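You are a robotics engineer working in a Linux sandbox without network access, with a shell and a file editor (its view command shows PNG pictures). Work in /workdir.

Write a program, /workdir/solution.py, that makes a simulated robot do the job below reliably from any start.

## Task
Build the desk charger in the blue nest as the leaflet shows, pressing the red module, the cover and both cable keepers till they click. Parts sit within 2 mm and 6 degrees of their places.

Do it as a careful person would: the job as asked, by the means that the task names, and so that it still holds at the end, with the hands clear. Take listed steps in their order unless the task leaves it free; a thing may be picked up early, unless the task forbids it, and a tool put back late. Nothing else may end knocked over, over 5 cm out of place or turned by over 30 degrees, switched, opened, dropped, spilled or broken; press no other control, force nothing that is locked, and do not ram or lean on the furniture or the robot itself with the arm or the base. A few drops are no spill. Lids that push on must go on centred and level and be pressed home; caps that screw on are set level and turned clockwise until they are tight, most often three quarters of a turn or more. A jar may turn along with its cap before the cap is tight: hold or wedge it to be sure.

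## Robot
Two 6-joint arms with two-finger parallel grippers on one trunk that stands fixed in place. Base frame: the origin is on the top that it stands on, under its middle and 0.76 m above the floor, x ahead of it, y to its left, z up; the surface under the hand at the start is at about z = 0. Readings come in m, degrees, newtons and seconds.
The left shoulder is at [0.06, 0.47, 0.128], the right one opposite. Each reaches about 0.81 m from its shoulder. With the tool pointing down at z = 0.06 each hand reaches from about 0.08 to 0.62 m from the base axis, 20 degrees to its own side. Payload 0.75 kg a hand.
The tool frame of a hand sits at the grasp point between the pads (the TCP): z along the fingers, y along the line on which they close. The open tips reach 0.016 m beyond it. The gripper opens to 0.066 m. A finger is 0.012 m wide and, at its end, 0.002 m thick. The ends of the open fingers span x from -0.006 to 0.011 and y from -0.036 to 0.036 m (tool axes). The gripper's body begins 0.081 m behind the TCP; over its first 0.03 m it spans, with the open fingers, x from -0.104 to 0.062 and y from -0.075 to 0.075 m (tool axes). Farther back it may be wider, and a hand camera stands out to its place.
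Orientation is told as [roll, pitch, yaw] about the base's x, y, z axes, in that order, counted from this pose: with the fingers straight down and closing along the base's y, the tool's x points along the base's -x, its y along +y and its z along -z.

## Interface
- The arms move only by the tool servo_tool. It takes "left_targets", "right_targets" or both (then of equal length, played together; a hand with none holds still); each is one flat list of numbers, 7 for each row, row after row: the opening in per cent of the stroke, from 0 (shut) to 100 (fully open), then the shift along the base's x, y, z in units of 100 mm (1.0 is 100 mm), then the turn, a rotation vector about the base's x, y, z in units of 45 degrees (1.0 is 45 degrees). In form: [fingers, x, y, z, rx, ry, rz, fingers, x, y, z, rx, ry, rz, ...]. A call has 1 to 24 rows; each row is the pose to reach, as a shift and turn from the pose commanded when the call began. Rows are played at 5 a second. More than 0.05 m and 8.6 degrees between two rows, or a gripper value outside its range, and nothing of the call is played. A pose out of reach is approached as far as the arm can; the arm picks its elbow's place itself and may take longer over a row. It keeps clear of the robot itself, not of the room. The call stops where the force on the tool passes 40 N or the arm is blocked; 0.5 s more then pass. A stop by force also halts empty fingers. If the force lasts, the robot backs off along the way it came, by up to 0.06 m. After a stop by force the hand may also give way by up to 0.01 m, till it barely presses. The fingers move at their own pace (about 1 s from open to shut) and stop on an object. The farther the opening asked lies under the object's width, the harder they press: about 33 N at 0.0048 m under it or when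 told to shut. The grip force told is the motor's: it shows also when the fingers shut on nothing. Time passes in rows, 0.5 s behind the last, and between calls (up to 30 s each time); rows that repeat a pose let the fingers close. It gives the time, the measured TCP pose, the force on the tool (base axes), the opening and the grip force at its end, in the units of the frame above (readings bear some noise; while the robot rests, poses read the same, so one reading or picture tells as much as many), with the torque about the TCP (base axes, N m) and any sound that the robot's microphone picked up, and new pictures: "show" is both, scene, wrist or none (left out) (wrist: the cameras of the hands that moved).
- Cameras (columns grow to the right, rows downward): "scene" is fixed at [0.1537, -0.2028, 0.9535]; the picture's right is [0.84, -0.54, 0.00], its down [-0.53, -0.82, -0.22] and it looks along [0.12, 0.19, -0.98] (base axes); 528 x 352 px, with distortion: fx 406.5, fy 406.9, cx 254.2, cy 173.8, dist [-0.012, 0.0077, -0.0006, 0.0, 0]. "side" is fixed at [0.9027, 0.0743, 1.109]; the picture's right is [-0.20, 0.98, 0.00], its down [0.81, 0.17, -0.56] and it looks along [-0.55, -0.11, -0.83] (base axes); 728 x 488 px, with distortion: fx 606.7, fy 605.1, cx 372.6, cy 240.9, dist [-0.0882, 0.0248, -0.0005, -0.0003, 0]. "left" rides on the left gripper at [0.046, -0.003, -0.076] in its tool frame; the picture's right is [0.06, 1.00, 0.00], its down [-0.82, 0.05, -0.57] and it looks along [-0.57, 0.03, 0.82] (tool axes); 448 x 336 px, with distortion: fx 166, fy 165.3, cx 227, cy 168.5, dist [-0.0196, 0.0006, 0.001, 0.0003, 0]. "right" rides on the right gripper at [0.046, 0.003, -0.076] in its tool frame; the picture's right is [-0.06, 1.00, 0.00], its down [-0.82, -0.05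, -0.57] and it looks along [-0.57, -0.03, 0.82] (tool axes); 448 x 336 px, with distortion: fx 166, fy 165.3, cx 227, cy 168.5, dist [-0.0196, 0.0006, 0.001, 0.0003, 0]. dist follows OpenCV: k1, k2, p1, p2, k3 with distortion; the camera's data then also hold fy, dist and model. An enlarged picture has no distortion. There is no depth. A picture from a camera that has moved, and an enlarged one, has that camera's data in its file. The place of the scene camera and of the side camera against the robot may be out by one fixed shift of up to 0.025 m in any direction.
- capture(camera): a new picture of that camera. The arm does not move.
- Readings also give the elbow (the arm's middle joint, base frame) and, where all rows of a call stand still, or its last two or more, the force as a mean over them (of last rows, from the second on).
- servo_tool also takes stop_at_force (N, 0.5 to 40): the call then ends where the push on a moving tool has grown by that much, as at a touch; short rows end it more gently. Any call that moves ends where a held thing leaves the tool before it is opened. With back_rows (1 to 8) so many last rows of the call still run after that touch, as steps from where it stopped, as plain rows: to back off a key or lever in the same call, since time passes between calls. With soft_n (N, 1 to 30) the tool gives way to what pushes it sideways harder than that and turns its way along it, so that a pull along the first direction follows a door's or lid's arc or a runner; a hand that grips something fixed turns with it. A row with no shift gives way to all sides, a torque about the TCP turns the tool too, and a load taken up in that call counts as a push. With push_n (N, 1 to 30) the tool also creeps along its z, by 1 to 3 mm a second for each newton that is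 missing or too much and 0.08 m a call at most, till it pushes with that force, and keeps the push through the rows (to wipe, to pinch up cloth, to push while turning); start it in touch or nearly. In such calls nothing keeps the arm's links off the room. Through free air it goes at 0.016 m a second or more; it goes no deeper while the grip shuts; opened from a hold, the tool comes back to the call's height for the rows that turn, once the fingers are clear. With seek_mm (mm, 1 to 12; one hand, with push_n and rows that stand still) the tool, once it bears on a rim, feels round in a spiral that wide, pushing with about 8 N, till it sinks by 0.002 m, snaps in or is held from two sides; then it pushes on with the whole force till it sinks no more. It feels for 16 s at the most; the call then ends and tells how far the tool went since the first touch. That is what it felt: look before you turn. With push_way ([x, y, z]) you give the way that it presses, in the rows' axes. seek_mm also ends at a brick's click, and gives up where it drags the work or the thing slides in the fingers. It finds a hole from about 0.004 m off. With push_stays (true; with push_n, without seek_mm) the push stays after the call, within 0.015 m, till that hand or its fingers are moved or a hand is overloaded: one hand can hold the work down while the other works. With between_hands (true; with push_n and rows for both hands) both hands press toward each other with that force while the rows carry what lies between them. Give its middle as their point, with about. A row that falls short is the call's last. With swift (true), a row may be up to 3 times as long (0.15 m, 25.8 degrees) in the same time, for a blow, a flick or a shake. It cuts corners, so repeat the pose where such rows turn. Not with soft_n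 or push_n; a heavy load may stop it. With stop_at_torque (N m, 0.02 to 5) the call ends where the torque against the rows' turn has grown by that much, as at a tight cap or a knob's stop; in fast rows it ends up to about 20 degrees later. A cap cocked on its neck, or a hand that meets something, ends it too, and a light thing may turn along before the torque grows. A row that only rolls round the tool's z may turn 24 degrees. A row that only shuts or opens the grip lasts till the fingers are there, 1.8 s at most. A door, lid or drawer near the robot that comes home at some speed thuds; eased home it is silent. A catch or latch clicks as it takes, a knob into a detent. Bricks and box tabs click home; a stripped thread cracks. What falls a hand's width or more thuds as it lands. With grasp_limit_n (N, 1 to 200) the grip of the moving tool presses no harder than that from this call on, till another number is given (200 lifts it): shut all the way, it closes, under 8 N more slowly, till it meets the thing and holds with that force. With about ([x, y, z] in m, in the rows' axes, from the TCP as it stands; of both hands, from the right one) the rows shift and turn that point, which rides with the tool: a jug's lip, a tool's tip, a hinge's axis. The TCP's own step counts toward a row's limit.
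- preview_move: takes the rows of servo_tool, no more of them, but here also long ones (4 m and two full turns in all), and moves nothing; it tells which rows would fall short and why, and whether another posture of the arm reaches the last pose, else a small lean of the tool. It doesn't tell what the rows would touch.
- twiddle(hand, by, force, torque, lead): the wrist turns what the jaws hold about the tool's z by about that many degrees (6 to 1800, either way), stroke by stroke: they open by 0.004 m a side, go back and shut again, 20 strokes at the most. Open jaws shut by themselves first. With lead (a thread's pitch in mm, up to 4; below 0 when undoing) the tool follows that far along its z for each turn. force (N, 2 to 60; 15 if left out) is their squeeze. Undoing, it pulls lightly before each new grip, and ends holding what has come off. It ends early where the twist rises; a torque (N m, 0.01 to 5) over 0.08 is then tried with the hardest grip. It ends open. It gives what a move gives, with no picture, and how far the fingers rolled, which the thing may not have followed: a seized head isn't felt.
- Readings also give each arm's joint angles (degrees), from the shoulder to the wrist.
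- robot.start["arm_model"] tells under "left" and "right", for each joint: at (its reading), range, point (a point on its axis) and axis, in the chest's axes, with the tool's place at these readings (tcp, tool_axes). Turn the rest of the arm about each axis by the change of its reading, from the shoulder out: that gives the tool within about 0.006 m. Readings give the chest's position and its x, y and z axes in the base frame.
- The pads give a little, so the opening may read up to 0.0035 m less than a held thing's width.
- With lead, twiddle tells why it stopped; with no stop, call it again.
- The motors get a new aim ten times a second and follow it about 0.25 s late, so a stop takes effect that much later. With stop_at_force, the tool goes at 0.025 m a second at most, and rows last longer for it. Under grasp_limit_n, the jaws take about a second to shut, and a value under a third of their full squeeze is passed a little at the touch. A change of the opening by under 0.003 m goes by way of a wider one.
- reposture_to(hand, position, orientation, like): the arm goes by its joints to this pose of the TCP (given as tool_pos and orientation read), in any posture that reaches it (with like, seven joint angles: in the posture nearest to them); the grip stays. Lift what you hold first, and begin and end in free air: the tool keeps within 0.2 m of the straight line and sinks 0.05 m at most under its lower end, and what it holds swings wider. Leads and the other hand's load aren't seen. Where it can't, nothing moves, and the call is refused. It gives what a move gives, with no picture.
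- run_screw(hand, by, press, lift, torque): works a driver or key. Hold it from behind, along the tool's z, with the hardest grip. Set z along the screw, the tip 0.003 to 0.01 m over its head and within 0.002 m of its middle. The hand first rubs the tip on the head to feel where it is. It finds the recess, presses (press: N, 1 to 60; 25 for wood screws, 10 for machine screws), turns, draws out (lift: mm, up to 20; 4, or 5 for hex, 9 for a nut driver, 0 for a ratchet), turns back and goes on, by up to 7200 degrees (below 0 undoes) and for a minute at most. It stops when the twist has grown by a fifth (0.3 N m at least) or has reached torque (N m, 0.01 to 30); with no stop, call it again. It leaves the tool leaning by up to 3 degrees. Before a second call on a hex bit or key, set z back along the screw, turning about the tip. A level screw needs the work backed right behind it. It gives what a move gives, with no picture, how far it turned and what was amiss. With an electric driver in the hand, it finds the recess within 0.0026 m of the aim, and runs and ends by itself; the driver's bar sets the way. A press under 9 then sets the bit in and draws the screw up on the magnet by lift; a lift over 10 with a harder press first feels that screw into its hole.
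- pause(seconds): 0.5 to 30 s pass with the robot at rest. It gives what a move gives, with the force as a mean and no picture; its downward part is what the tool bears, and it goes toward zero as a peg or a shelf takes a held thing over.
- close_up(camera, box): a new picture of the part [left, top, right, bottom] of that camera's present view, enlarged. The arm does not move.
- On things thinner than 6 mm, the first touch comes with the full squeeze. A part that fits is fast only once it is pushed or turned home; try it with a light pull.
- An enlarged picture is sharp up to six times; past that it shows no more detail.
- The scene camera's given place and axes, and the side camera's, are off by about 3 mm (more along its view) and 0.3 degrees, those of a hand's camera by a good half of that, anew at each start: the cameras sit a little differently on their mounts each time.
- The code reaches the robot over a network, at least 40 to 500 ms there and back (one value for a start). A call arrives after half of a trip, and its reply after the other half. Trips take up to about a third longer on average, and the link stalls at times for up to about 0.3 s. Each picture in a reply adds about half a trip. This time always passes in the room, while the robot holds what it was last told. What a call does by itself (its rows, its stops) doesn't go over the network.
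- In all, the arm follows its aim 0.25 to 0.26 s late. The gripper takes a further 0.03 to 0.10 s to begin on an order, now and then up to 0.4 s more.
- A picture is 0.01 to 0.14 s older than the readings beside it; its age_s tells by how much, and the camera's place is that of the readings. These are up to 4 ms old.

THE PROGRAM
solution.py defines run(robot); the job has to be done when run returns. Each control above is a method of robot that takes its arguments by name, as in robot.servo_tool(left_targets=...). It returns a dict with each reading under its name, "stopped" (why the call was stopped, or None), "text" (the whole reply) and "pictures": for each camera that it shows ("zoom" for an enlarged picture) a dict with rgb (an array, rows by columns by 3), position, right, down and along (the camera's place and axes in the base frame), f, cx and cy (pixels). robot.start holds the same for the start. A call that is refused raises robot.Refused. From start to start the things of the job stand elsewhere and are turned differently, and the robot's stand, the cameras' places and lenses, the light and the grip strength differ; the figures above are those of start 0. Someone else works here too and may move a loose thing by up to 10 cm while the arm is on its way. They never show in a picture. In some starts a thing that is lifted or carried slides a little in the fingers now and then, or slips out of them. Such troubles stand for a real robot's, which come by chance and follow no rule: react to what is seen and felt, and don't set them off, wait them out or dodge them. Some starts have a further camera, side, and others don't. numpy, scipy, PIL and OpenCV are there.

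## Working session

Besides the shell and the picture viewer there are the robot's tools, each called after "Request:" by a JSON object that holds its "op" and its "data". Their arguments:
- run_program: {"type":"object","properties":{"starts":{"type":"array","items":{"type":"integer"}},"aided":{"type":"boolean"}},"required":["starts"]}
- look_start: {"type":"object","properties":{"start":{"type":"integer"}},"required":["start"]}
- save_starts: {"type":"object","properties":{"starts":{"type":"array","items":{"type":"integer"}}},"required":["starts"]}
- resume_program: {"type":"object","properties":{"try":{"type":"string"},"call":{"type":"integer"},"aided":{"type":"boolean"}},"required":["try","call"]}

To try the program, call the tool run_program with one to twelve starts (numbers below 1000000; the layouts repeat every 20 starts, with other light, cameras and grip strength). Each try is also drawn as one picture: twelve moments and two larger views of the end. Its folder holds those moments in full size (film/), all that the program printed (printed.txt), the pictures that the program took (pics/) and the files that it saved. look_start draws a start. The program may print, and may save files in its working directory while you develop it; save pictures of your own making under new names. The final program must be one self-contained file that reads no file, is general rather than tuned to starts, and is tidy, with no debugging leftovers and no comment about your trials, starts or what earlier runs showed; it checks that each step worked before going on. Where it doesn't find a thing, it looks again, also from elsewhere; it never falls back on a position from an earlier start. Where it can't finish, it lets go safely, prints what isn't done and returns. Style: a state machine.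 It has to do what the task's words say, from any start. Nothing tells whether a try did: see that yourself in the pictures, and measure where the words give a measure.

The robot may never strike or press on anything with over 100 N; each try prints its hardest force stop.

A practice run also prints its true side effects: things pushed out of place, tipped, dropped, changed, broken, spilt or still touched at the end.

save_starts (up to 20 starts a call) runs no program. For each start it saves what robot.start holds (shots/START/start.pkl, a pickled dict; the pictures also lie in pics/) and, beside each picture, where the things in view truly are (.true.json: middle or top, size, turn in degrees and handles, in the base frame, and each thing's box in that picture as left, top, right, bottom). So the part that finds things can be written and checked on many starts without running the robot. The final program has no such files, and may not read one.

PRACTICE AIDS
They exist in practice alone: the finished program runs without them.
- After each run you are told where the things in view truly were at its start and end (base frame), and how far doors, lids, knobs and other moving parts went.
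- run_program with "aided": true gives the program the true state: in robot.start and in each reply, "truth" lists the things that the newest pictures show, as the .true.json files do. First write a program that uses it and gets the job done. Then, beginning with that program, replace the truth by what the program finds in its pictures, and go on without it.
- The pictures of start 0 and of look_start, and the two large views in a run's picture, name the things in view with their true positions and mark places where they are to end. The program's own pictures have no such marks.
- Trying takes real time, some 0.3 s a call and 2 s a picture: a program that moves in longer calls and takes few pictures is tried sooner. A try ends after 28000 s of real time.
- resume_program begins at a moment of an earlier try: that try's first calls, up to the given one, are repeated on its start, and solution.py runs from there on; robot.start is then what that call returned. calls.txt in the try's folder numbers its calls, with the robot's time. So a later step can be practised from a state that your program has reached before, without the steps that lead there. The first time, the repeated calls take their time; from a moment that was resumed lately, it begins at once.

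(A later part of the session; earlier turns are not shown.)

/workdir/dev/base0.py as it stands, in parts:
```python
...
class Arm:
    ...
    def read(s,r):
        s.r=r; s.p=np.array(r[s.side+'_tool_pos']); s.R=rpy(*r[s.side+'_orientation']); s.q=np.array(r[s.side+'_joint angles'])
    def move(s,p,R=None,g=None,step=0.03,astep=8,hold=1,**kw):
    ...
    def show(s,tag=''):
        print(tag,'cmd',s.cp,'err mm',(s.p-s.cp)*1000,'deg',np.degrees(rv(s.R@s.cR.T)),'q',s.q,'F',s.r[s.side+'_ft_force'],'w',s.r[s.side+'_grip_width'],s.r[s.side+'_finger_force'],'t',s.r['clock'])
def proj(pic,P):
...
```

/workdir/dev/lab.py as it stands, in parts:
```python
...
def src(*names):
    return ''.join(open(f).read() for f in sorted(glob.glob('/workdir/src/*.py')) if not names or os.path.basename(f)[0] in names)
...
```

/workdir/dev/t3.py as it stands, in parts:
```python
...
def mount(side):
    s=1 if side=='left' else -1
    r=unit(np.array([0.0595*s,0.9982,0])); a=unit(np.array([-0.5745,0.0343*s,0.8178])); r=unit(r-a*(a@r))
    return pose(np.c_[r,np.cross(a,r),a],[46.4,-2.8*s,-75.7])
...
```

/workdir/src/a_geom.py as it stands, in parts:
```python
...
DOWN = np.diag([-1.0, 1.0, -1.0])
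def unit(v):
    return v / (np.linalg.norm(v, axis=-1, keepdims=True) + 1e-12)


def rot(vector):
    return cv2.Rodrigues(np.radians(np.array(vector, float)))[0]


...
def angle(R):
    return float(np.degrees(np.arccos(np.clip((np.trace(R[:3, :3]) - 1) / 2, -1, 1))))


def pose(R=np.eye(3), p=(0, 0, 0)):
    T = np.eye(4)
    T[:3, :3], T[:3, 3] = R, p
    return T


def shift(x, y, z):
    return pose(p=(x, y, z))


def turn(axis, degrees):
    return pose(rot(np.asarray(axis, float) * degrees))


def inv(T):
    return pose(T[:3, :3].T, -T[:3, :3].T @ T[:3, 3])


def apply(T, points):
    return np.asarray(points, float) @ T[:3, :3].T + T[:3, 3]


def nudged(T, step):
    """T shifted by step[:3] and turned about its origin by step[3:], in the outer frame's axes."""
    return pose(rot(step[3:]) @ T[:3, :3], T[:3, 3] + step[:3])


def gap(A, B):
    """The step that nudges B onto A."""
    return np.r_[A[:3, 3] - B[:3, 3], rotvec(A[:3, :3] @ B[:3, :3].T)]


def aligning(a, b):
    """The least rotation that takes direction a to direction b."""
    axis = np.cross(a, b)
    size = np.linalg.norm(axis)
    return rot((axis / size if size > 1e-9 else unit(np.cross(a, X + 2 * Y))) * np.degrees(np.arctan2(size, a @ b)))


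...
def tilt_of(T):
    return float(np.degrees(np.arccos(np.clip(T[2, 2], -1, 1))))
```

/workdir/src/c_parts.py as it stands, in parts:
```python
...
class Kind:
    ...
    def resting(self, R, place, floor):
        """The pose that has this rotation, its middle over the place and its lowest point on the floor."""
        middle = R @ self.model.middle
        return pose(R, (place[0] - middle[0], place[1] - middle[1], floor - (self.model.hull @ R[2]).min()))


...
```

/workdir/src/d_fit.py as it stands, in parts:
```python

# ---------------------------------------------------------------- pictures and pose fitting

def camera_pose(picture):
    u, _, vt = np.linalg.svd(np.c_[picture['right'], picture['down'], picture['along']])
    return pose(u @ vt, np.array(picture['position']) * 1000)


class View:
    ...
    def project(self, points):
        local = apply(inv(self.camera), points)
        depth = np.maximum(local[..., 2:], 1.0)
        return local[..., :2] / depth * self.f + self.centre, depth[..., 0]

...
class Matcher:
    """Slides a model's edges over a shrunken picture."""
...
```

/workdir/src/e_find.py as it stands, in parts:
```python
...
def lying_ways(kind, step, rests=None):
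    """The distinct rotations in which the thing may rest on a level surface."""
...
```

```bash
cd /workdir; python - <<'E'
import re
s=open('src/a_geom.py').read()
s=s.replace('''def pose(R=np.eye(3), p=(0, 0, 0)):
    T = np.eye(4)
    T[:3, :3], T[:3, 3] = R, p
    return T
''','''def spin(axis, degrees):
    """The rotations about one axis by an array of angles."""
    cross = np.cross(axis, -np.eye(3))
    a = np.radians(degrees)[..., None, None]
    return np.eye(3) + np.sin(a) * cross + (1 - np.cos(a)) * (cross @ cross)


def pose(R=np.eye(3), p=(0, 0, 0)):
    T = np.zeros(max(np.shape(R)[:-2], np.shape(p)[:-1], key=len) + (4, 4))
    T[..., :3, :3], T[..., :3, 3], T[..., 3, 3] = R, p, 1
    return T
''')
s=s.replace('''def aligning(a, b):''','''def lever(arm):
    """Turns a step about one point into the same motion told about a point that far from it."""
    M = np.eye(6)
    M[:3, 3:] = np.radians(np.cross(np.eye(3), arm).T)
    return M


def both(R):
    return np.kron(np.eye(2), R[:3, :3])


def aligning(a, b):''')
open('src/a_geom.py','w').write(s)
E
cat > src/f_arm.py <<'E'


# ---------------------------------------------------------------- the arms

class Trouble(Exception):
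    """Something did not go as planned."""


class Arm:
    """One arm: its kinematics, what is known of its errors, and its moves.

    The joints are the heading, the upper arm's lean, the elbow's bend, and the wrist's roll,
    pitch and roll. Goals are true poses of the tool.
    """

    UPPER, FORE, HAND, STROKE = 305.94, 300.0, 199.7, 66.0
    LOW, HIGH = np.array([-155, -84, 19, -120, 15, -167]), np.array([155, 77, 158, 120, 120, 167])
    # The error of the readings: a fixed part for each joint, two sags, and a part that changes with posture.
    SPREAD = np.array([0.8, 0.8, 0.6, 3.0, 1.2, 3.0, 0.3, 0.3, 0.03, 0.04, 0.05, 0.1, 0.1, 0.12])
    PASSING = slice(8, 14)

    def __init__(self, robot, side):
        self.robot, self.side, self.sign = robot, side, 1 if side == 'right' else -1
        self.shoulder = np.array([60.0, -470.0 * self.sign, 128.1])
        self.error, self.slot, self.calibrated = np.zeros(14), None, False
        self.droop, self.friction = np.zeros(6), np.array([0.27, 0.7, 0.3, 0.1, 0.22, 0.27])
        self.take(robot.start)
        self.command, self.opening, self.noted = self.reading, self.STROKE, self.joints
        self.mount = inv(self.reading) @ camera_pose(robot.start['pictures'][side])

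    def forward(self, q):
        q = np.moveaxis(np.asarray(q, float), -1, 0)
        waist = spin(Z, q[0])
        upper, fore = waist @ spin(Y, q[1]), waist @ spin(Y, q[1] + q[2])
        R = fore @ spin(Z, q[3]) @ spin(Y, q[4]) @ spin(Z, q[5])
        return pose(R, self.shoulder + upper[..., 2] * self.UPPER + fore[..., 2] * self.FORE + R[..., 2] * self.HAND)

    def inverse(self, T):
        x, y, z = np.moveaxis(T[..., :3, 3] - T[..., :3, 2] * self.HAND - self.shoulder, -1, 0)
        bend = np.arccos(np.clip((x * x + y * y + z * z - self.UPPER ** 2 - self.FORE ** 2) / (2 * self.UPPER * self.FORE), -1, 1))
        lean = np.arctan2(np.hypot(x, y), z) - np.arctan2(self.FORE * np.sin(bend), self.UPPER + self.FORE * np.cos(bend))
        heading, lean, bend = np.degrees([np.arctan2(y, x), lean, bend])
        M = np.swapaxes(spin(Z, heading) @ spin(Y, lean + bend), -1, -2) @ T[..., :3, :3]
        wrist = np.arctan2(M[..., 1, 2], M[..., 0, 2]), np.arccos(np.clip(M[..., 2, 2], -1, 1)), np.arctan2(M[..., 2, 1], -M[..., 2, 0])
        return np.stack([heading, lean, bend, *np.degrees(wrist)], -1)

    @staticmethod
    def loads(q):
        """How hard the arm's weight pulls on the shoulder and on the elbow, about 1 at full stretch."""
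        upper, fore = np.sin(np.radians(q[..., 1])), np.sin(np.radians(q[..., 1] + q[..., 2]))
        return 0.65 * upper + 0.45 * fore, fore

    def terms(self, q):
        """The matrix that turns the error's parts into errors of the joints."""
        B = np.zeros(q.shape + (14,))
        B[..., :6] = B[..., self.PASSING] = np.eye(6)
        B[..., 1, 6], B[..., 2, 7] = self.loads(q)
        return B

    def true_pose(self, q):
        return self.forward(q + self.terms(q) @ self.error)

    @property
    def pose(self):
        return self.true_pose(self.joints)

    def aim(self, T):
        """The joint readings at which the tool truly has this pose."""
        q = self.inverse(T)
        return q - self.terms(q) @ self.error

    def slope(self):
        """How the tool's pose depends on the error's parts."""
        q = self.joints + self.terms(self.joints) @ self.error
        here = self.forward(q)
        return np.array([gap(T, here) for T in self.forward(q + 0.01 * np.eye(6))]).T * 100 @ self.terms(q)

    def correct(self, step):
        self.error = self.error + step

    def strain(self, T):
        """A cost for coming near the joints' limits; infinite beyond them."""
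        q = self.aim(T)
        room = np.minimum(q - self.LOW, self.HIGH - q)
        cost = (np.clip(1 - room / (10, 10, 22, 50, 12, 14), 0, 1) ** 2).sum(-1)
        return np.where((room > 0).all(-1), cost, np.inf)

    def take(self, reply):
        def value(name):
            return np.array(reply[f'{self.side}_{name}'], float)

        self.note(pose(Rotation.from_euler('xyz', value('orientation'), degrees=True).as_matrix() @ DOWN, value('tool_pos') * 1000))
        self.width, self.force, self.text = float(value('grip_width')) * 1000, value('ft_force'), reply['text']

    def note(self, reading):
        self.reading, self.joints = reading, self.inverse(reading)

    def offset(self, q):
        """By how much the command has to exceed the joint readings for the arm to stay there."""
        shoulder, elbow = self.loads(q)
        return self.droop + np.multiply.outer(shoulder, (0, -1.05, 0, 0, 0, 0)) + np.multiply.outer(elbow, (0, 0, -0.6, 0, 0, 0))

    def play(self, commands, **options):
        """Runs through commanded poses. Returns why it was stopped, or None."""
        for first in range(0, len(commands), 20):
            chunk = commands[first:first + 20]
            rows = [np.r_[100 * self.opening / self.STROKE, gap(T, self.command) / (100, 100, 100, 45, 45, 45)] for T in chunk]
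            reply = self.robot.servo_tool(**{f'{self.side}_targets': np.ravel(rows).tolist()}, **options)
            self.take(reply)
            self.command = chunk[-1]
            if reply['stopped']:
                self.command = self.reading
                return reply['stopped']
        return None

    def follow(self, way, free=True, **options):
        """Moves through joint readings, leading each joint by its friction, and learns from where it ends."""
        way = np.array(way)
        sense = np.clip(np.diff(way, axis=0, prepend=[self.joints]) / 0.02, -1, 1)
        leading = way + sense * self.friction
        aims = np.vstack([leading, leading[-1], way[-1]]) + self.offset(np.vstack([way, way[-1], way[-1]]))
        commands, last = [], self.inverse(self.command)
        for q in aims:
            for count in itertools.count(1):
                poses = self.forward(np.linspace(last, q, count + 1))
                if all(np.linalg.norm(A[:3, 3] - B[:3, 3]) < 42 and angle(A @ inv(B)) < 8 for A, B in zip(poses, poses[1:])):
                    break
            commands += list(poses[1:])
            last = q
        stopped = self.play(commands, **options)
        if free and not stopped:
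            miss = np.clip(way[-1] - self.joints, -0.5, 0.5)
            self.droop += 0.35 * miss
            self.friction = np.clip(self.friction + 0.15 * miss * sense[-1], 0.03, 1.2)
        return stopped

    def glide(self, goal, stride=8.0, free=True, **options):
        """Moves the tool along a straight line, stride mm in each row."""
        start = self.pose
        step = gap(goal, start)
        count = int(max(np.linalg.norm(step[:3]) / stride, np.linalg.norm(step[3:]) / 5)) + 1
        return self.follow(self.aim(np.array([nudged(start, step * k / count) for k in range(1, count + 1)])), free, **options)

    def settle(self, goal, tolerance, tries=4):
        """Nudges the tool till it is within the tolerances along the base's axes."""
        for _ in range(tries):
            if (np.abs(gap(goal, self.pose)[:3]) < tolerance).all():
                return
            self.glide(goal)

    def grip(self, opening, **options):
        self.opening = float(np.clip(opening, 0, self.STROKE))
        self.play([self.command] * 3, **options)

    def anchor(self):
        """Makes the commanded pose a known one again; the hand has to be in free air."""
        T = self.forward(self.joints + self.offset(self.joints))
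        orientation = Rotation.from_matrix(T[:3, :3] @ DOWN).as_euler('xyz', degrees=True)
        self.take(self.robot.reposture_to(hand=self.side, position=(T[:3, 3] / 1000).tolist(), orientation=orientation.tolist()))
        self.command = T

    def folded(self, heading):
        """The joints with the hand drawn in, this far round from straight ahead towards the other arm."""
        R = rot(Z * heading * self.sign)
        return self.inverse(pose(R @ DOWN, R @ (200, 0, 0) + self.shoulder * (1, 1, 0) + (0, 0, 200)))
E
cat > src/g_belief.py <<'E'


# ---------------------------------------------------------------- what is believed about the room

class Thing:
    """A part, a fixture or a camera. Its local pose is in the base frame, or in its holder's tool frame."""

    def __init__(self, kind, local, holder=None):
        self.kind, self.local, self.holder, self.slot = kind, local, holder, None

    @property
    def pose(self):
        return self.holder.pose @ self.local if self.holder else self.local

    @property
    def middle(self):
        return apply(self.pose, self.kind.model.middle)

    def correct(self, step):
        self.local = nudged(self.local, step)


WORLD = Thing(None, np.eye(4))


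class Belief:
    """A Kalman filter over the arms' errors and the poses of the cameras and things."""

    def __init__(self):
        self.members, self.P = [], np.zeros((0, 0))

    def admit(self, member, spread):
        """Takes in an arm or thing, or forgets what was known of it, with these standard deviations."""
        if member.slot is None:
            member.slot = slice(len(self.P), len(self.P) + len(spread))
            self.members.append(member)
            self.P = np.pad(self.P, (0, len(spread)))
        self.P[member.slot], self.P[:, member.slot] = 0, 0
        self.P[member.slot, member.slot] = np.diag(np.square(spread))

    def slope(self, thing, point):
        """How the thing's motion at a point, in the base's axes, depends on the state."""
        J = np.zeros((6, len(self.P)))
        tool = thing.holder.pose if thing.holder else np.eye(4)
        if thing.slot:
            J[:, thing.slot] = lever(point - (tool @ thing.local)[:3, 3]) @ both(tool)
        if thing.holder:
            J[:, thing.holder.slot] = lever(point - tool[:3, 3]) @ thing.holder.slope()
        return J

    def doubt(self, thing, other):
        """The covariance of the thing's pose against the other's, in the base's axes."""
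        point = thing.pose[:3, 3]
        H = self.slope(thing, point) - self.slope(other, point)
        return H @ self.P @ H.T

    def relate(self, thing, other, T, info):
        """Takes in that the thing has pose T if the other is where it is believed to be."""
        start = other.pose
        relative, moved = inv(start) @ T, np.zeros(len(self.P))
        for _ in range(3):
            now, frame = thing.pose, other.pose
            axes = both(start @ inv(frame))
            H = axes @ (self.slope(thing, now[:3, 3]) - self.slope(other, now[:3, 3]))
            gain = self.P @ H.T @ np.linalg.solve(np.eye(6) + info @ H @ self.P @ H.T, info)
            step = gain @ (axes @ gap(frame @ relative, now) + H @ moved) - moved
            for member in self.members:
                member.correct(step[member.slot])
            moved += step
            if np.abs(step).max() < 0.3:
                break
        self.P -= gain @ H @ self.P
        self.P = (self.P + self.P.T) / 2

    def assume(self, thing, other, T, spread):
        """As relate, with a standard deviation for each of the other's axes."""
        axes = both(other.pose)
        self.relate(thing, other, T, axes @ np.diag(1 / np.square(spread)) @ axes.T)

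    def loosen(self, things, spread):
        """Allows that the things have moved together by about that much."""
        G = np.zeros((len(self.P), 6))
        centre = apply(things[0].local, things[0].kind.model.middle)
        for thing in things:
            G[thing.slot] = lever(thing.local[:3, 3] - centre) * spread
        self.P += G @ G.T

    def age(self, arm):
        """Lets the part of the arm's error that changes with posture fade as the arm moves."""
        kept = np.exp(-np.linalg.norm(arm.joints - arm.noted) / 60)
        rows = np.arange(len(self.P))[arm.slot][arm.PASSING]
        arm.error[arm.PASSING] *= kept
        self.P[rows] *= kept
        self.P[:, rows] *= kept
        self.P[rows, rows] += (1 - kept ** 2) * arm.SPREAD[arm.PASSING] ** 2
        arm.noted = arm.joints

    def hand(self, thing, holder):
        """Passes a thing to an arm, or with None to the room."""
        self.age(holder or thing.holder)
        T = thing.pose
        before = self.slope(thing, T[:3, 3])
        thing.holder, thing.local = holder, inv(holder.pose) @ T if holder else T
        after = self.slope(thing, T[:3, 3])
        own = after[:, thing.slot].copy()
        after[:, thing.slot] = 0
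        A = np.eye(len(self.P))
        A[thing.slot] = np.linalg.solve(own, before - after)
        self.P = A @ self.P @ A.T

    def sight(self, view, camera, thing):
        """Finds a thing in a view near where it is believed to be: its pose, the support and the information."""
        model, T = thing.kind.model, thing.pose
        scale = view.f / view.project(thing.middle)[1]
        doubt = self.doubt(thing, camera)
        ray = unit(thing.middle - view.camera[:3, 3])
        across = np.eye(3) - np.outer(ray, ray)
        blur = scale * np.sqrt(np.trace(across @ doubt[:3, :3] @ across) / 2 + np.trace(doubt[3:, 3:]) * (0.004 * model.size) ** 2)
        prior = T, np.linalg.inv(6 * doubt + np.diag([0.04, 0.04, 0.04, 0.1, 0.1, 0.1]))
        widest = min(max(1.3 * blur, 2.6), max(0.04 * scale * model.size, 4))
        if blur > widest:
            T = Matcher(view, 110 / (scale * model.size)).best(model, T, 3 * blur)[1]
        return fit(model, T, [view], [w for w in (14, 9, 6, 4, 2.5, 1.6, 1.0) if w < widest], prior)

    def behold(self, camera, thing, T, info):
        """Takes in a fitted pose, allowing for what is not exact in the model."""
        model = thing.kind.model
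        middle = apply(T, model.middle)
        ray = middle - camera.pose[:3, 3]
        floor = np.zeros((6, 6))
        floor[:3, :3] = 0.1 ** 2 * np.eye(3) + np.outer(ray, ray) * (0.2 / model.size) ** 2
        floor[3:, 3:] = (np.eye(3) - 0.7 * np.outer(unit(ray), unit(ray))) * (25 / model.size) ** 2
        floor = lever(T[:3, 3] - middle) @ floor @ lever(T[:3, 3] - middle).T
        self.relate(thing, camera, T, np.linalg.solve(np.eye(6) + info @ floor, info))
E
cat > src/h_plan.py <<'E'


# ---------------------------------------------------------------- room to move

TIP = np.array([2.9, 0.0, 16.0])


def rim(x, y, z, spacing):
    """Points round a level rectangle."""
    xs, ys = (np.linspace(a, b, int(abs(b - a) / spacing) + 2) for a, b in (x, y))
    return [(u, v, z) for u in xs for v in ys if u in x or v in y]


@functools.lru_cache(maxsize=None)
def finger_points(opening):
    """Points on both fingers' ends, in the tool frame."""
    points = []
    for back in (0, 2.5, 5, 8, 12, 17, 23, 30):
        x, y = (-2.2 - 0.367 * back, 7.9 + 0.192 * back), (0.1 * back, 1.7 + 0.442 * back)
        points += rim(x, y, 16 - back, 4 + 0.25 * back)
    points = np.array(points) + (0, opening / 2, 0)
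    return np.vstack([points, points * (1, -1, 1)]).astype(np.float32)


@functools.lru_cache(maxsize=None)
def body_points(opening):
    """Points on the fingers' roots, the gripper, its camera and the wrist."""
    half = opening / 2
    points = rim((-18, 16), (-half - 20, half + 20), -24, 14) + rim((-26, 22), (-half - 26, half + 26), -42, 14)
    points += rim((-34, 33), (-half - 28, half + 28), -62, 16) + rim((-22, 27), (-75, 75), -76, 16)
    points += rim((32, 62), (-24, 24), -68, 14) + rim((32, 64), (-24, 24), -92, 14)
    points += rim((-104, -30), (-25, 25), -91, 16) + rim((-116, 40), (-25, 25), -112, 24) + rim((-116, 40), (-35, 35), -148, 24)
    return np.array(points + rim((-40, 40), (-40, 40), -220, 40), np.float32)


class Room:
    """How high things stand over each square millimetre of the table."""

    CORNER, SHAPE = np.array([-150, -600]), (850, 1200)
    CLUTTER = 45.0

    def __init__(self, tray, things, clutter):
        self.heights = np.zeros(self.SHAPE, np.float32)
        self.fill(apply(tray.pose, tray.kind.model.hull), TRAY_TOP)
        for thing in things:
            self.draw(thing)
        self.clutter = clutter
        self.far, self.side = apply(tray.pose, tray.kind.model.hull)[:, 0].max(), tray.middle[1]
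        self.grown = {}

    @classmethod
    def cells(cls, points):
        return np.clip((points[..., :2] - cls.CORNER).astype(np.int32), 0, np.array(cls.SHAPE, np.int32) - 1)

    def fill(self, points, height):
        cv2.fillConvexPoly(self.heights, cv2.convexHull(self.cells(points)[:, ::-1].copy()), height)

    def draw(self, thing):
        points = apply(thing.pose, np.vstack([thing.kind.model.skin, thing.kind.model.point]))
        cells = self.cells(points)
        low, high = cells.min(0), cells.max(0) + 1
        patch = np.zeros(high - low + 8, np.float32)
        np.maximum.at(patch, tuple((cells - low + 4).T), points[:, 2].astype(np.float32))
        gaps = np.ones((1 + 2 * round(thing.kind.spacing * 1.4),) * 2)
        area = self.heights[low[0]:high[0], low[1]:high[1]]
        np.maximum(area, cv2.morphologyEx(patch, cv2.MORPH_CLOSE, gaps)[4:-4, 4:-4], out=area)

    def height(self, points, margin=0):
        """The greatest height within the margin of each point."""
        if margin not in self.grown:
            self.grown[margin] = cv2.dilate(self.heights, cv2.getStructuringElement(cv2.MORPH_ELLIPSE, (2 * margin + 1,) * 2))
        cells = self.cells(points)
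        return self.grown[margin][cells[..., 0], cells[..., 1]]

    def fence(self, points):
        """How far points are from the pole, from the leaflet behind the tray and from the feeder to its right."""
        x, y, z = np.moveaxis(points, -1, 0)
        return np.minimum.reduce([np.hypot(x, y) - 58, self.far + 54 + 0.48 * z - x, np.maximum(y - self.side + 415, 340 - x)])

    def clearance(self, world, margin):
        """For each row of points, how far its lowest is over what stands there."""
        return np.minimum(world[..., 2] - self.height(world, margin), self.fence(world) + 5).min(-1)

    def crowding(self, world):
        """For each row of points, how far they reach into the space that unknown things may take."""
        cells = self.cells(world)
        return (self.clutter[cells[..., 0], cells[..., 1]] * np.clip(1 - world[..., 2] / self.CLUTTER, 0, 1)).sum(-1)

    def cost(self, tools, openings):
        """The cost of having the gripper at each of these poses, with each of the openings in turn."""
        body = placed(tools, body_points(max(openings)))
        gap_to_body = self.clearance(body, 5)
        cost = np.where(gap_to_body > 4, np.clip(1 - gap_to_body / 15, 0, 1) + self.crowding(body), np.inf)
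        for opening in openings:
            fit_so_far = np.flatnonzero(np.isfinite(cost))
            fingers = placed(tools[fit_so_far], finger_points(opening))
            tight, roomy = self.clearance(fingers, 1), self.clearance(fingers, 3)
            extra = 0.3 * np.clip(1 - tight / 3, 0, 1) + 0.4 * (roomy < 0) + 0.1 * self.crowding(fingers)
            cost[fit_so_far] += np.where(tight > 0.2, extra / len(openings), np.inf)
        return cost


def placed(poses, points):
    """The points as they lie for each pose."""
    poses = poses.astype(np.float32)
    return points @ np.swapaxes(poses[:, :3, :3], 1, 2) + poses[:, None, :3, 3]


def route(arm, goal, room, load=()):
    """Joint readings that lead to the goal's clear of the room; load holds points on what the hand carries."""
    opening = round(max(arm.width, arm.opening))
    points = np.vstack([finger_points(opening)[::3], body_points(opening), np.reshape(load, (-1, 3))]).astype(np.float32)

    def clearances(way):
        fine = np.vstack([np.linspace(a, b, int(np.abs(b - a).max()) + 2) for a, b in zip(way, way[1:])])
        return room.clearance(placed(arm.true_pose(fine), points), 4)

    start, best = arm.joints, (-np.inf, None)
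    between = [arm.folded(70)] if (abs(start[0]) > 110) != (abs(goal[0]) > 110) else []
    for rise in (0, 3, 6, 10, 15, 22):
        up = np.array([0, -rise, 0, 0, 0, 0])
        way = [start + up] * bool(rise) + between + [goal + up] * bool(rise) + [goal]
        gaps = clearances([start] + way)
        index = np.arange(len(gaps))
        wanted = np.minimum(np.minimum(gaps[0] - 1 + 0.5 * index, gaps[-1] - 1 + 0.5 * index[::-1]), 15)
        wanted = np.where(gaps < 15, wanted, 0)
        spare = (gaps - wanted).min() if np.any(rise) or len(gaps) < 25 or gaps[6:-6].min() > 15 else -1.0
        if spare >= 0:
            return way
        best = max(best, (spare, way), key=lambda found: found[0])
    return best[1]


# ---------------------------------------------------------------- choosing grasps

class Grasps:
    """The ways to hold one kind of thing: the tool's poses in its frame, the widths and the costs."""

    def __init__(self, kind):
        pad = np.array([(x, 0, z) for x in np.linspace(-1.7, 7.4, 10) for z in np.linspace(7.5, 15.5, 9)])
        at_tip = pad[:, 2] > 13
        poses, widths, areas, offsets = [], [], [], []
        for axis, (width, patches) in kind.faces.items():
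            closing, others = np.eye(3)[axis], np.delete(np.arange(3), axis)
            for side, swing in itertools.product(SIDES, range(0, 360, 15)):
                approach = rot(closing * swing) @ np.eye(3)[others[1]]
                R = np.c_[np.cross(side * closing, approach), side * closing, approach]
                for anchor, along, across in itertools.product(kind.anchors, np.arange(-6, 6.1, 1.5), (-3, 0, 3)):
                    T = pose(R, anchor + R @ ((across, 0, along) - TIP))
                    u, v = apply(T, pad)[:, others].T
                    on = np.any([(u > u0) & (u < u1) & (v > v0) & (v < v1) for u0, u1, v0, v1 in patches], axis=0)
                    if on[at_tip].sum() >= 5:
                        poses.append(T), widths.append(width), offsets.append(abs(across))
                        areas.append(on.sum() + on[at_tip].sum())
        area = np.array(areas) / max(areas)
        keep = area > 0.3
        self.poses, self.widths = np.array(poses)[keep], np.array(widths)[keep]
        self.costs = (2.5 * (1 - area) ** 2 + 0.05 * np.array(offsets))[keep]
        self.kind = kind

    def opening(self, width, spare):
        return round(min(width + spare, Arm.STROKE))

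    def costs_at(self, arm, T, room, spare, lean_cost):
        """For each grasp, the cost of using it on the thing at T, and the tool's pose for that."""
        costs, tools = np.full(len(self.poses), np.inf), np.zeros_like(self.poses)
        for twin in self.kind.twins:
            options = T @ twin @ self.poses
            lean = np.degrees(np.arccos(np.clip(-options[:, 2, 2], -1, 1)))
            cost = np.where(lean < 62, lean_cost * (lean / 45) ** 2, np.inf)
            upright = np.flatnonzero(np.isfinite(cost))
            cost[upright] += np.maximum(arm.strain(options[upright]), arm.strain(shift(0, 0, 25) @ options[upright]))
            for width in np.unique(self.widths):
                open_to = np.flatnonzero((cost < costs) & (self.widths == width))
                if len(open_to):
                    cost[open_to] += room.cost(options[open_to], (round(width), self.opening(width, spare)))
            better = cost < costs
            costs[better], tools[better] = cost[better], options[better]
        return costs, tools


@functools.lru_cache(maxsize=None)
def grasps_of(kind):
    return Grasps(kind)


PICK_SPARE, SEAT_SPARE = 9, 5
Plan = collections.namedtuple('Plan', 'cost arm grip width goal final')


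def free_spots(room, kind, near):
    """Places on the bare table where a part may be put down on the way."""
    grid = np.stack(np.mgrid[150:330:10, -260:261:10], -1).reshape(-1, 2)
    taken = ((room.heights > 1) | (room.clutter > 0)).astype(np.uint8)
    cells = room.cells(grid)
    space = cv2.distanceTransform(1 - taken, cv2.DIST_L2, 5)[cells[:, 0], cells[:, 1]] - kind.model.size / 2
    spots = []
    for wish in near:
        merit = np.minimum(space, 55) - 0.15 * np.linalg.norm(grid - wish[:2], axis=1) - 200 * (space < 8)
        if all(np.linalg.norm(grid[merit.argmax()] - spot) > 40 for spot in spots):
            spots.append(grid[merit.argmax()])
    return spots


def plan_transfer(arms, kind, start, seats, room, penalties):
    """The cheapest next move of a part towards one of its seats, or None.

    penalties(arm, tools) adds what earlier attempts have taught about taking it from the start.
    """
    grasps = grasps_of(kind)
    picks, onward = {}, {}
    for arm in arms:
        costs, tools = grasps.costs_at(arm, start, room, PICK_SPARE, 0.5)
        picks[arm] = costs + grasps.costs + penalties(arm, tools), tools
        onward[arm] = [(*grasps.costs_at(arm, seat, room, SEAT_SPARE, 3.5), True) for seat in seats]

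    def cheapest():
        options = []
        for arm, (pick, tools) in picks.items():
            for costs, goals, final in onward[arm]:
                k = (pick + costs).argmin()
                options.append(Plan(pick[k] + costs[k], arm, inv(start) @ tools[k], grasps.widths[k],
                                    goals[k] @ inv(tools[k]) @ start, final))
        return min(options, key=lambda plan: plan.cost)

    if cheapest().cost > 2.5:
        wishes = [start[:3, 3], seats[0][:3, 3], np.array([240, 0])]
        stops = [kind.resting(R, spot, 0) for spot in free_spots(room, kind, wishes) for R in lying_ways(kind, 30, kind.stands)]
        tables = {arm: [grasps.costs_at(arm, T, room, PICK_SPARE, 0.5) for T in stops] for arm in arms}
        handling = {arm: np.array([costs for costs, _ in tables[arm]]) for arm in arms}
        rest = {arm: np.min([costs for costs, _, _ in onward[arm]], axis=0) for arm in arms}
        for _ in range(3):
            from_stop = 1.5 + np.min([(handling[arm] + grasps.costs + rest[arm]).min(1) for arm in arms], axis=0)
            rest = {arm: np.minimum(rest[arm], (handling[arm] + from_stop[:, None]).min(0)) for arm in arms}
        for arm in arms:
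            onward[arm] += [(costs + later, goals, False) for (costs, goals), later in zip(tables[arm], from_stop)]
    plan = cheapest()
    return plan if np.isfinite(plan.cost) else None


def vantage(arm, point, distance, room, earlier=(), opening=Arm.STROKE):
    """A tool pose whose camera sees the point from that far, if possible from another side than the earlier rays."""
    heading = np.degrees(np.arctan2(*(point - arm.shoulder)[1::-1]))
    R = np.array([rot(Z * heading) @ rot(Y * -lean) @ rot(Z * roll) @ rot(Y * tip) @ DOWN
                  for lean in (0, 12, 24, 36, 48) for roll in range(-160, 161, 20) for tip in (-12, 0, 12)])
    sight = unit(np.array([-0.3, 0.0, 1.0]))
    tools = pose(R, point - R @ (arm.mount[:3, 3] + distance * sight))
    rays = R @ sight
    slant = np.degrees(np.arccos(-rays[:, 2]))
    cost = arm.strain(tools) + ((slant - (26 if distance < 200 else 10)) / 20) ** 2 + np.abs(arm.aim(tools) - arm.joints)[:, 3:].max(1) / 250
    for ray in earlier:
        cost += 3 * np.clip(1 - np.degrees(np.arccos(np.clip(rays @ ray, -1, 1))) / 42, 0, 1)
    lines = point - rays[:, None] * np.arange(22.0, 80, 4)[:, None]
    cost += 2 * (room.clearance(lines, 4) < 4)
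    hand = placed(tools, np.vstack([finger_points(round(opening))[::3], body_points(round(opening))]))
    cost += np.where(room.clearance(hand, 8) > 12, room.crowding(hand), np.inf)
    return tools[cost.argmin()] if np.isfinite(cost.min()) else None
E
cat > dev/t_plan.py <<'E'
import sys; sys.path.insert(0,'/workdir/dev')
from lab import *
exec(src(*'abcdefgh'))
class R: start=pickle.load(open('/workdir/shots/0/start.pkl','rb'))
A=[Arm(R,s) for s in ('left','right')]
a=A[0]; print(a.joints, gap(a.forward(a.joints),a.reading), a.mount.round(3), a.folded(150))
tray=Thing(TRAY,pose(rot(Z*90),(395,-22,0))); nest=Thing(NEST,pose(rot(Z*70),(190,-75,0)))
things={'nest':nest}
for st in STEPS:
    t0=time.time(); g=grasps_of(st.kind); t1=time.time()
    room=Room(tray,list(things.values()),np.zeros(Room.SHAPE,np.float32))
    seat=things[st.base].pose@st.seat
    for up in st.kind.rests:
      for yaw in (20,200):
        T=st.kind.resting(rot(Z*yaw)@aligning(up,Z),(260,130),0); t2=time.time()
        p=plan_transfer(A,st.kind,T,[seat],room,lambda a,t:0)
        if p is None: print(st.name,up,yaw,None); continue
        tool=T@p.grip; t_=p.goal@p.grip
        print(st.name[:12],len(g.poses),up.astype(int),yaw,'%.2f'%p.cost,p.arm.side,p.width,p.final,'lean %.0f/%.0f'%(180-tilt_of(tool),180-tilt_of(t_)),'tip',apply(p.grip,TIP).round(1),'goal',p.goal[:3,3].round(0),round(tilt_of(p.goal)),'%.1fs %.1fs'%(t1-t0,time.time()-t2))
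    things[st.name]=Thing(st.kind,seat)
E
export OMP_NUM_THREADS=1 OPENBLAS_NUM_THREADS=1; timeout 550 python dev/t_plan.py 2>&1 | grep -v "^mains\|^first"
```

```text
[-63.539  47.165  28.114   0.01  106.063 -63.03 ] [0. 0. 0. 0. 0. 0.] [[  0.06   -0.817  -0.573  46.765]
 [  0.998   0.049   0.034  -2.115]
 [  0.     -0.574   0.819 -75.775]
 [  0.      0.      0.      1.   ]] [-150.     -18.975  112.36     0.      86.615   -0.   ]
lower housin 1296 [0 0 1] 20 0.05 left 58 True lean 0/0 tip [ 0.  -0.  11.5] goal [190. -75.  13.] 0 0.0s 0.0s
lower housin 1296 [0 0 1] 200 0.05 left 58 True lean 0/0 tip [-0.  -0.  11.5] goal [190. -75.  13.] 0 0.0s 0.0s
main board 1254 [0 0 1] 20 0.44 left 21.8 True lean 15/15 tip [-20.4   0.    9.6] goal [190. -75.  19.] 0 0.0s 0.0s
main board 1254 [0 0 1] 200 0.44 left 21.8 True lean 15/15 tip [-20.4   0.    9.6] goal [190. -75.  19.] 0 0.0s 0.0s
light guide 1070 [0 0 1] 20 0.03 left 12 True lean 0/0 tip [-0.  0. 17.] goal [195. -48.  17.] 0 0.0s 0.3s
light guide 1070 [0 0 1] 200 0.03 left 12 True lean 0/0 tip [-0.  0. 17.] goal [195. -48.  17.] 0 0.0s 0.3s
light guide 1070 [1 0 0] 20 4.17 right 12 True lean 45/45 tip [-1.1  0.  15.9] goal [195. -48.  17.] 0 0.0s 2.9s
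light guide 1070 [1 0 0] 200 4.44 left 12 True lean 45/45 tip [ 0.  0. 17.] goal [195. -48.  17.] 0 0.0s 1.7s
cooling bloc 2406 [1 0 0] 20 4.33 left 30 True lean 45/45 tip [ 0. -0. 17.] goal [190. -76.  17.] 0 0.1s 3.1s
cooling bloc 2406 [1 0 0] 200 4.58 left 30 True lean 45/45 tip [ 1.1 -0.  18.1] goal [190. -76.  17.] 0 0.1s 3.1s
cooling bloc 2406 [0 0 1] 20 0.05 left 30 True lean 0/0 tip [-0.  0. 11.] goal [190. -76.  17.] 0 0.1s 0.1s
cooling bloc 2406 [0 0 1] 200 0.05 left 30 True lean 0/0 tip [-0.  0. 11.] goal [190. -76.  17.] 0 0.1s 0.1s
cooling bloc 2406 [0 1 0] 20 11.36 left 10 False lean 0/0 tip [ 0.  6. 17.] goal [209. 143.  15.] 90 0.1s 3.0s
cooling bloc 2406 [0 1 0] 200 10.38 right 10 False lean 45/45 tip [ 0.   4.2 12.8] goal [220. 120.  26.] 180 0.1s 2.0s
cooling bloc 2406 [ 0  0 -1] 20 7.67 left 30 False lean 45/45 tip [ 0.  -0.  12.8] goal [227. 141.   5.] 90 0.1s 3.3s
cooling bloc 2406 [ 0  0 -1] 200 7.67 left 30 False lean 45/45 tip [ 0.  -0.  12.8] goal [226. 141.   5.] 90 0.1s 3.2s
red module 1524 [1 0 0] 20 4.81 left 26 True lean 45/45 tip [ 1.1 -0.  16.1] goal [194. -63.  21.] 0 0.1s 0.7s
red module 1524 [1 0 0] 200 5.17 left 26 True lean 45/45 tip [ 1.1 -0.  16.1] goal [194. -63.  21.] 0 0.1s 0.7s
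red module 1524 [0 0 1] 20 0.37 left 26 True lean 0/0 tip [-0.  0. 18.] goal [194. -63.  21.] 0 0.1s 0.1s
red module 1524 [0 0 1] 200 0.37 left 26 True lean 0/0 tip [-0.  0. 18.] goal [194. -63.  21.] 0 0.1s 0.1s
red module 1524 [ 0  0 -1] 20 10.19 left 26 False lean 45/45 tip [-1.1  0.  18.2] goal [225. 140.   3.] 90 0.1s 0.7s
red module 1524 [ 0  0 -1] 200 10.19 left 26 False lean 45/45 tip [ 1.1  0.  18.2] goal [226. 140.   3.] 90 0.1s 0.9s
orange port  3802 [0 0 1] 20 0.00 left 18.1 True lean 0/0 tip [-0.  0. 12.] goal [219. -34.  19.] 0 0.1s 0.1s
orange port  3802 [0 0 1] 200 0.00 left 18.1 True lean 0/0 tip [-0.  0. 12.] goal [219. -34.  19.] 0 0.1s 0.1s
orange port  3802 [1 0 0] 20 2.85 left 21.0 False lean 45/45 tip [-1.1 -0.  13.7] goal [220. 130.   0.] 0 0.1s 4.8s
orange port  3802 [1 0 0] 200 2.94 left 21.0 False lean 45/45 tip [-1.1  0.  13.7] goal [220. 130.  -0.] 0 0.1s 4.8s
orange port  3802 [-1  0  0] 20 2.66 left 21.0 False lean 45/45 tip [-3.2 -0.  13.7] goal [220. 130.   0.] 0 0.1s 4.8s
orange port  3802 [-1  0  0] 200 2.66 left 21.0 False lean 45/45 tip [-3.2 -0.  13.7] goal [220. 130.   0.] 0 0.1s 4.9s
orange port  3802 [0 1 0] 20 2.93 right 18.1 False lean 45/45 tip [ 0.  -1.1  9.4] goal [220. 140.  -0.] 0 0.1s 5.0s
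orange port  3802 [0 1 0] 200 4.11 left 18.1 False lean 0/0 tip [ 0.   1.5 10.5] goal [209. 120.  10.] 90 0.1s 2.4s
orange port  3802 [ 0 -1  0] 20 4.11 left 18.1 False lean 0/0 tip [-0.  -1.5 10.5] goal [230. 120.  10.] 90 0.1s 2.4s
orange port  3802 [ 0 -1  0] 200 2.93 right 18.1 False lean 45/45 tip [-0.   1.1  9.4] goal [220. 140.   0.] 0 0.1s 4.8s
orange port  3802 [ 0  0 -1] 20 5.22 left 18.1 False lean 45/45 tip [0.  3.2 7.3] goal [210. 130.  10.] 90 0.1s 5.2s
orange port  3802 [ 0  0 -1] 200 5.22 left 18.1 False lean 45/45 tip [0.  3.2 7.3] goal [210. 130.  11.] 90 0.1s 5.0s
blue port bl 3802 [0 0 1] 20 0.89 left 18.1 True lean 0/0 tip [-0.   3.  16.5] goal [194. -25.  19.] 0 0.1s 0.1s
blue port bl 3802 [0 0 1] 200 0.87 left 18.1 True lean 0/0 tip [-0.   3.  16.5] goal [194. -25.  19.] 0 0.1s 0.1s
blue port bl 3802 [1 0 0] 20 3.72 left 21.0 False lean 45/45 tip [-1.1 -0.  13.7] goal [220. 130.   0.] 0 0.1s 4.9s
blue port bl 3802 [1 0 0] 200 3.81 left 21.0 False lean 45/45 tip [-1.1  0.  13.7] goal [220. 130.  -0.] 0 0.1s 5.2s
blue port bl 3802 [-1  0  0] 20 3.53 left 21.0 False lean 45/45 tip [-3.2 -0.  13.7] goal [220. 130.   0.] 0 0.1s 5.2s
blue port bl 3802 [-1  0  0] 200 3.53 left 21.0 False lean 45/45 tip [-3.2 -0.  13.7] goal [220. 130.   0.] 0 0.1s 5.1s
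blue port bl 3802 [0 1 0] 20 3.80 right 18.1 False lean 45/45 tip [ 0.  -1.1  9.4] goal [220. 140.  -0.] 0 0.1s 5.4s
blue port bl 3802 [0 1 0] 200 4.98 left 18.1 False lean 0/0 tip [ 0.   1.5 10.5] goal [209. 120.  10.] 90 0.1s 5.3s
blue port bl 3802 [ 0 -1  0] 20 4.98 left 18.1 False lean 0/0 tip [-0.  -1.5 10.5] goal [230. 120.  10.] 90 0.1s 5.3s
blue port bl 3802 [ 0 -1  0] 200 3.80 right 18.1 False lean 45/45 tip [-0.   1.1  9.4] goal [220. 140.   0.] 0 0.1s 5.0s
blue port bl 3802 [ 0  0 -1] 20 6.09 left 18.1 False lean 45/45 tip [0.  3.2 7.3] goal [210. 130.  10.] 90 0.1s 5.2s
blue port bl 3802 [ 0  0 -1] 200 6.09 left 18.1 False lean 45/45 tip [0.  3.2 7.3] goal [210. 130.  11.] 90 0.1s 5.0s
top cover 1184 [0 0 1] 20 0.08 left 58 True lean 0/0 tip [ 0.  -0.   9.5] goal [190. -75.  27.] 0 0.0s 0.0s
top cover 1184 [0 0 1] 200 0.08 left 58 True lean 0/0 tip [-0.  -0.   9.5] goal [190. -75.  27.] 0 0.0s 0.0s
second cable 2129 [0 0 1] 20 0.52 left 26 True lean 15/15 tip [-0.4 -0.   8.1] goal [ 179. -105.   42.] 0 0.0s 0.1s
second cable 2129 [0 0 1] 200 0.52 left 26 True lean 15/15 tip [-0.4 -0.   8.1] goal [ 179. -105.   42.] 0 0.0s 0.1s
second cable 2129 [1 0 0] 20 3.21 right 26 False lean 45/45 tip [ 0.  -0.   9.5] goal [ 160. -230.    0.] 0 0.0s 3.5s
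second cable 2129 [1 0 0] 200 3.37 left 26 False lean 45/45 tip [0.  0.  9.5] goal [ 160. -230.    0.] 0 0.0s 3.8s
second cable 2129 [0 1 0] 20 2.98 right 14 False lean 45/45 tip [-0.   1.1 10.6] goal [ 160. -230.    0.] 0 0.0s 4.1s
second cable 2129 [0 1 0] 200 4.48 left 14 False lean 0/0 tip [ 0.  -0.   9.5] goal [212. 120.  13.] 90 0.0s 2.4s
second cable 2129 [ 0  0 -1] 20 5.41 left 14 False lean 45/45 tip [0.  1.1 8.4] goal [ 156. -223.   13.] 90 0.0s 4.6s
second cable 2129 [ 0  0 -1] 200 5.41 left 14 False lean 45/45 tip [-0.  -1.1  8.4] goal [ 156. -223.   13.] 90 0.0s 4.5s
```

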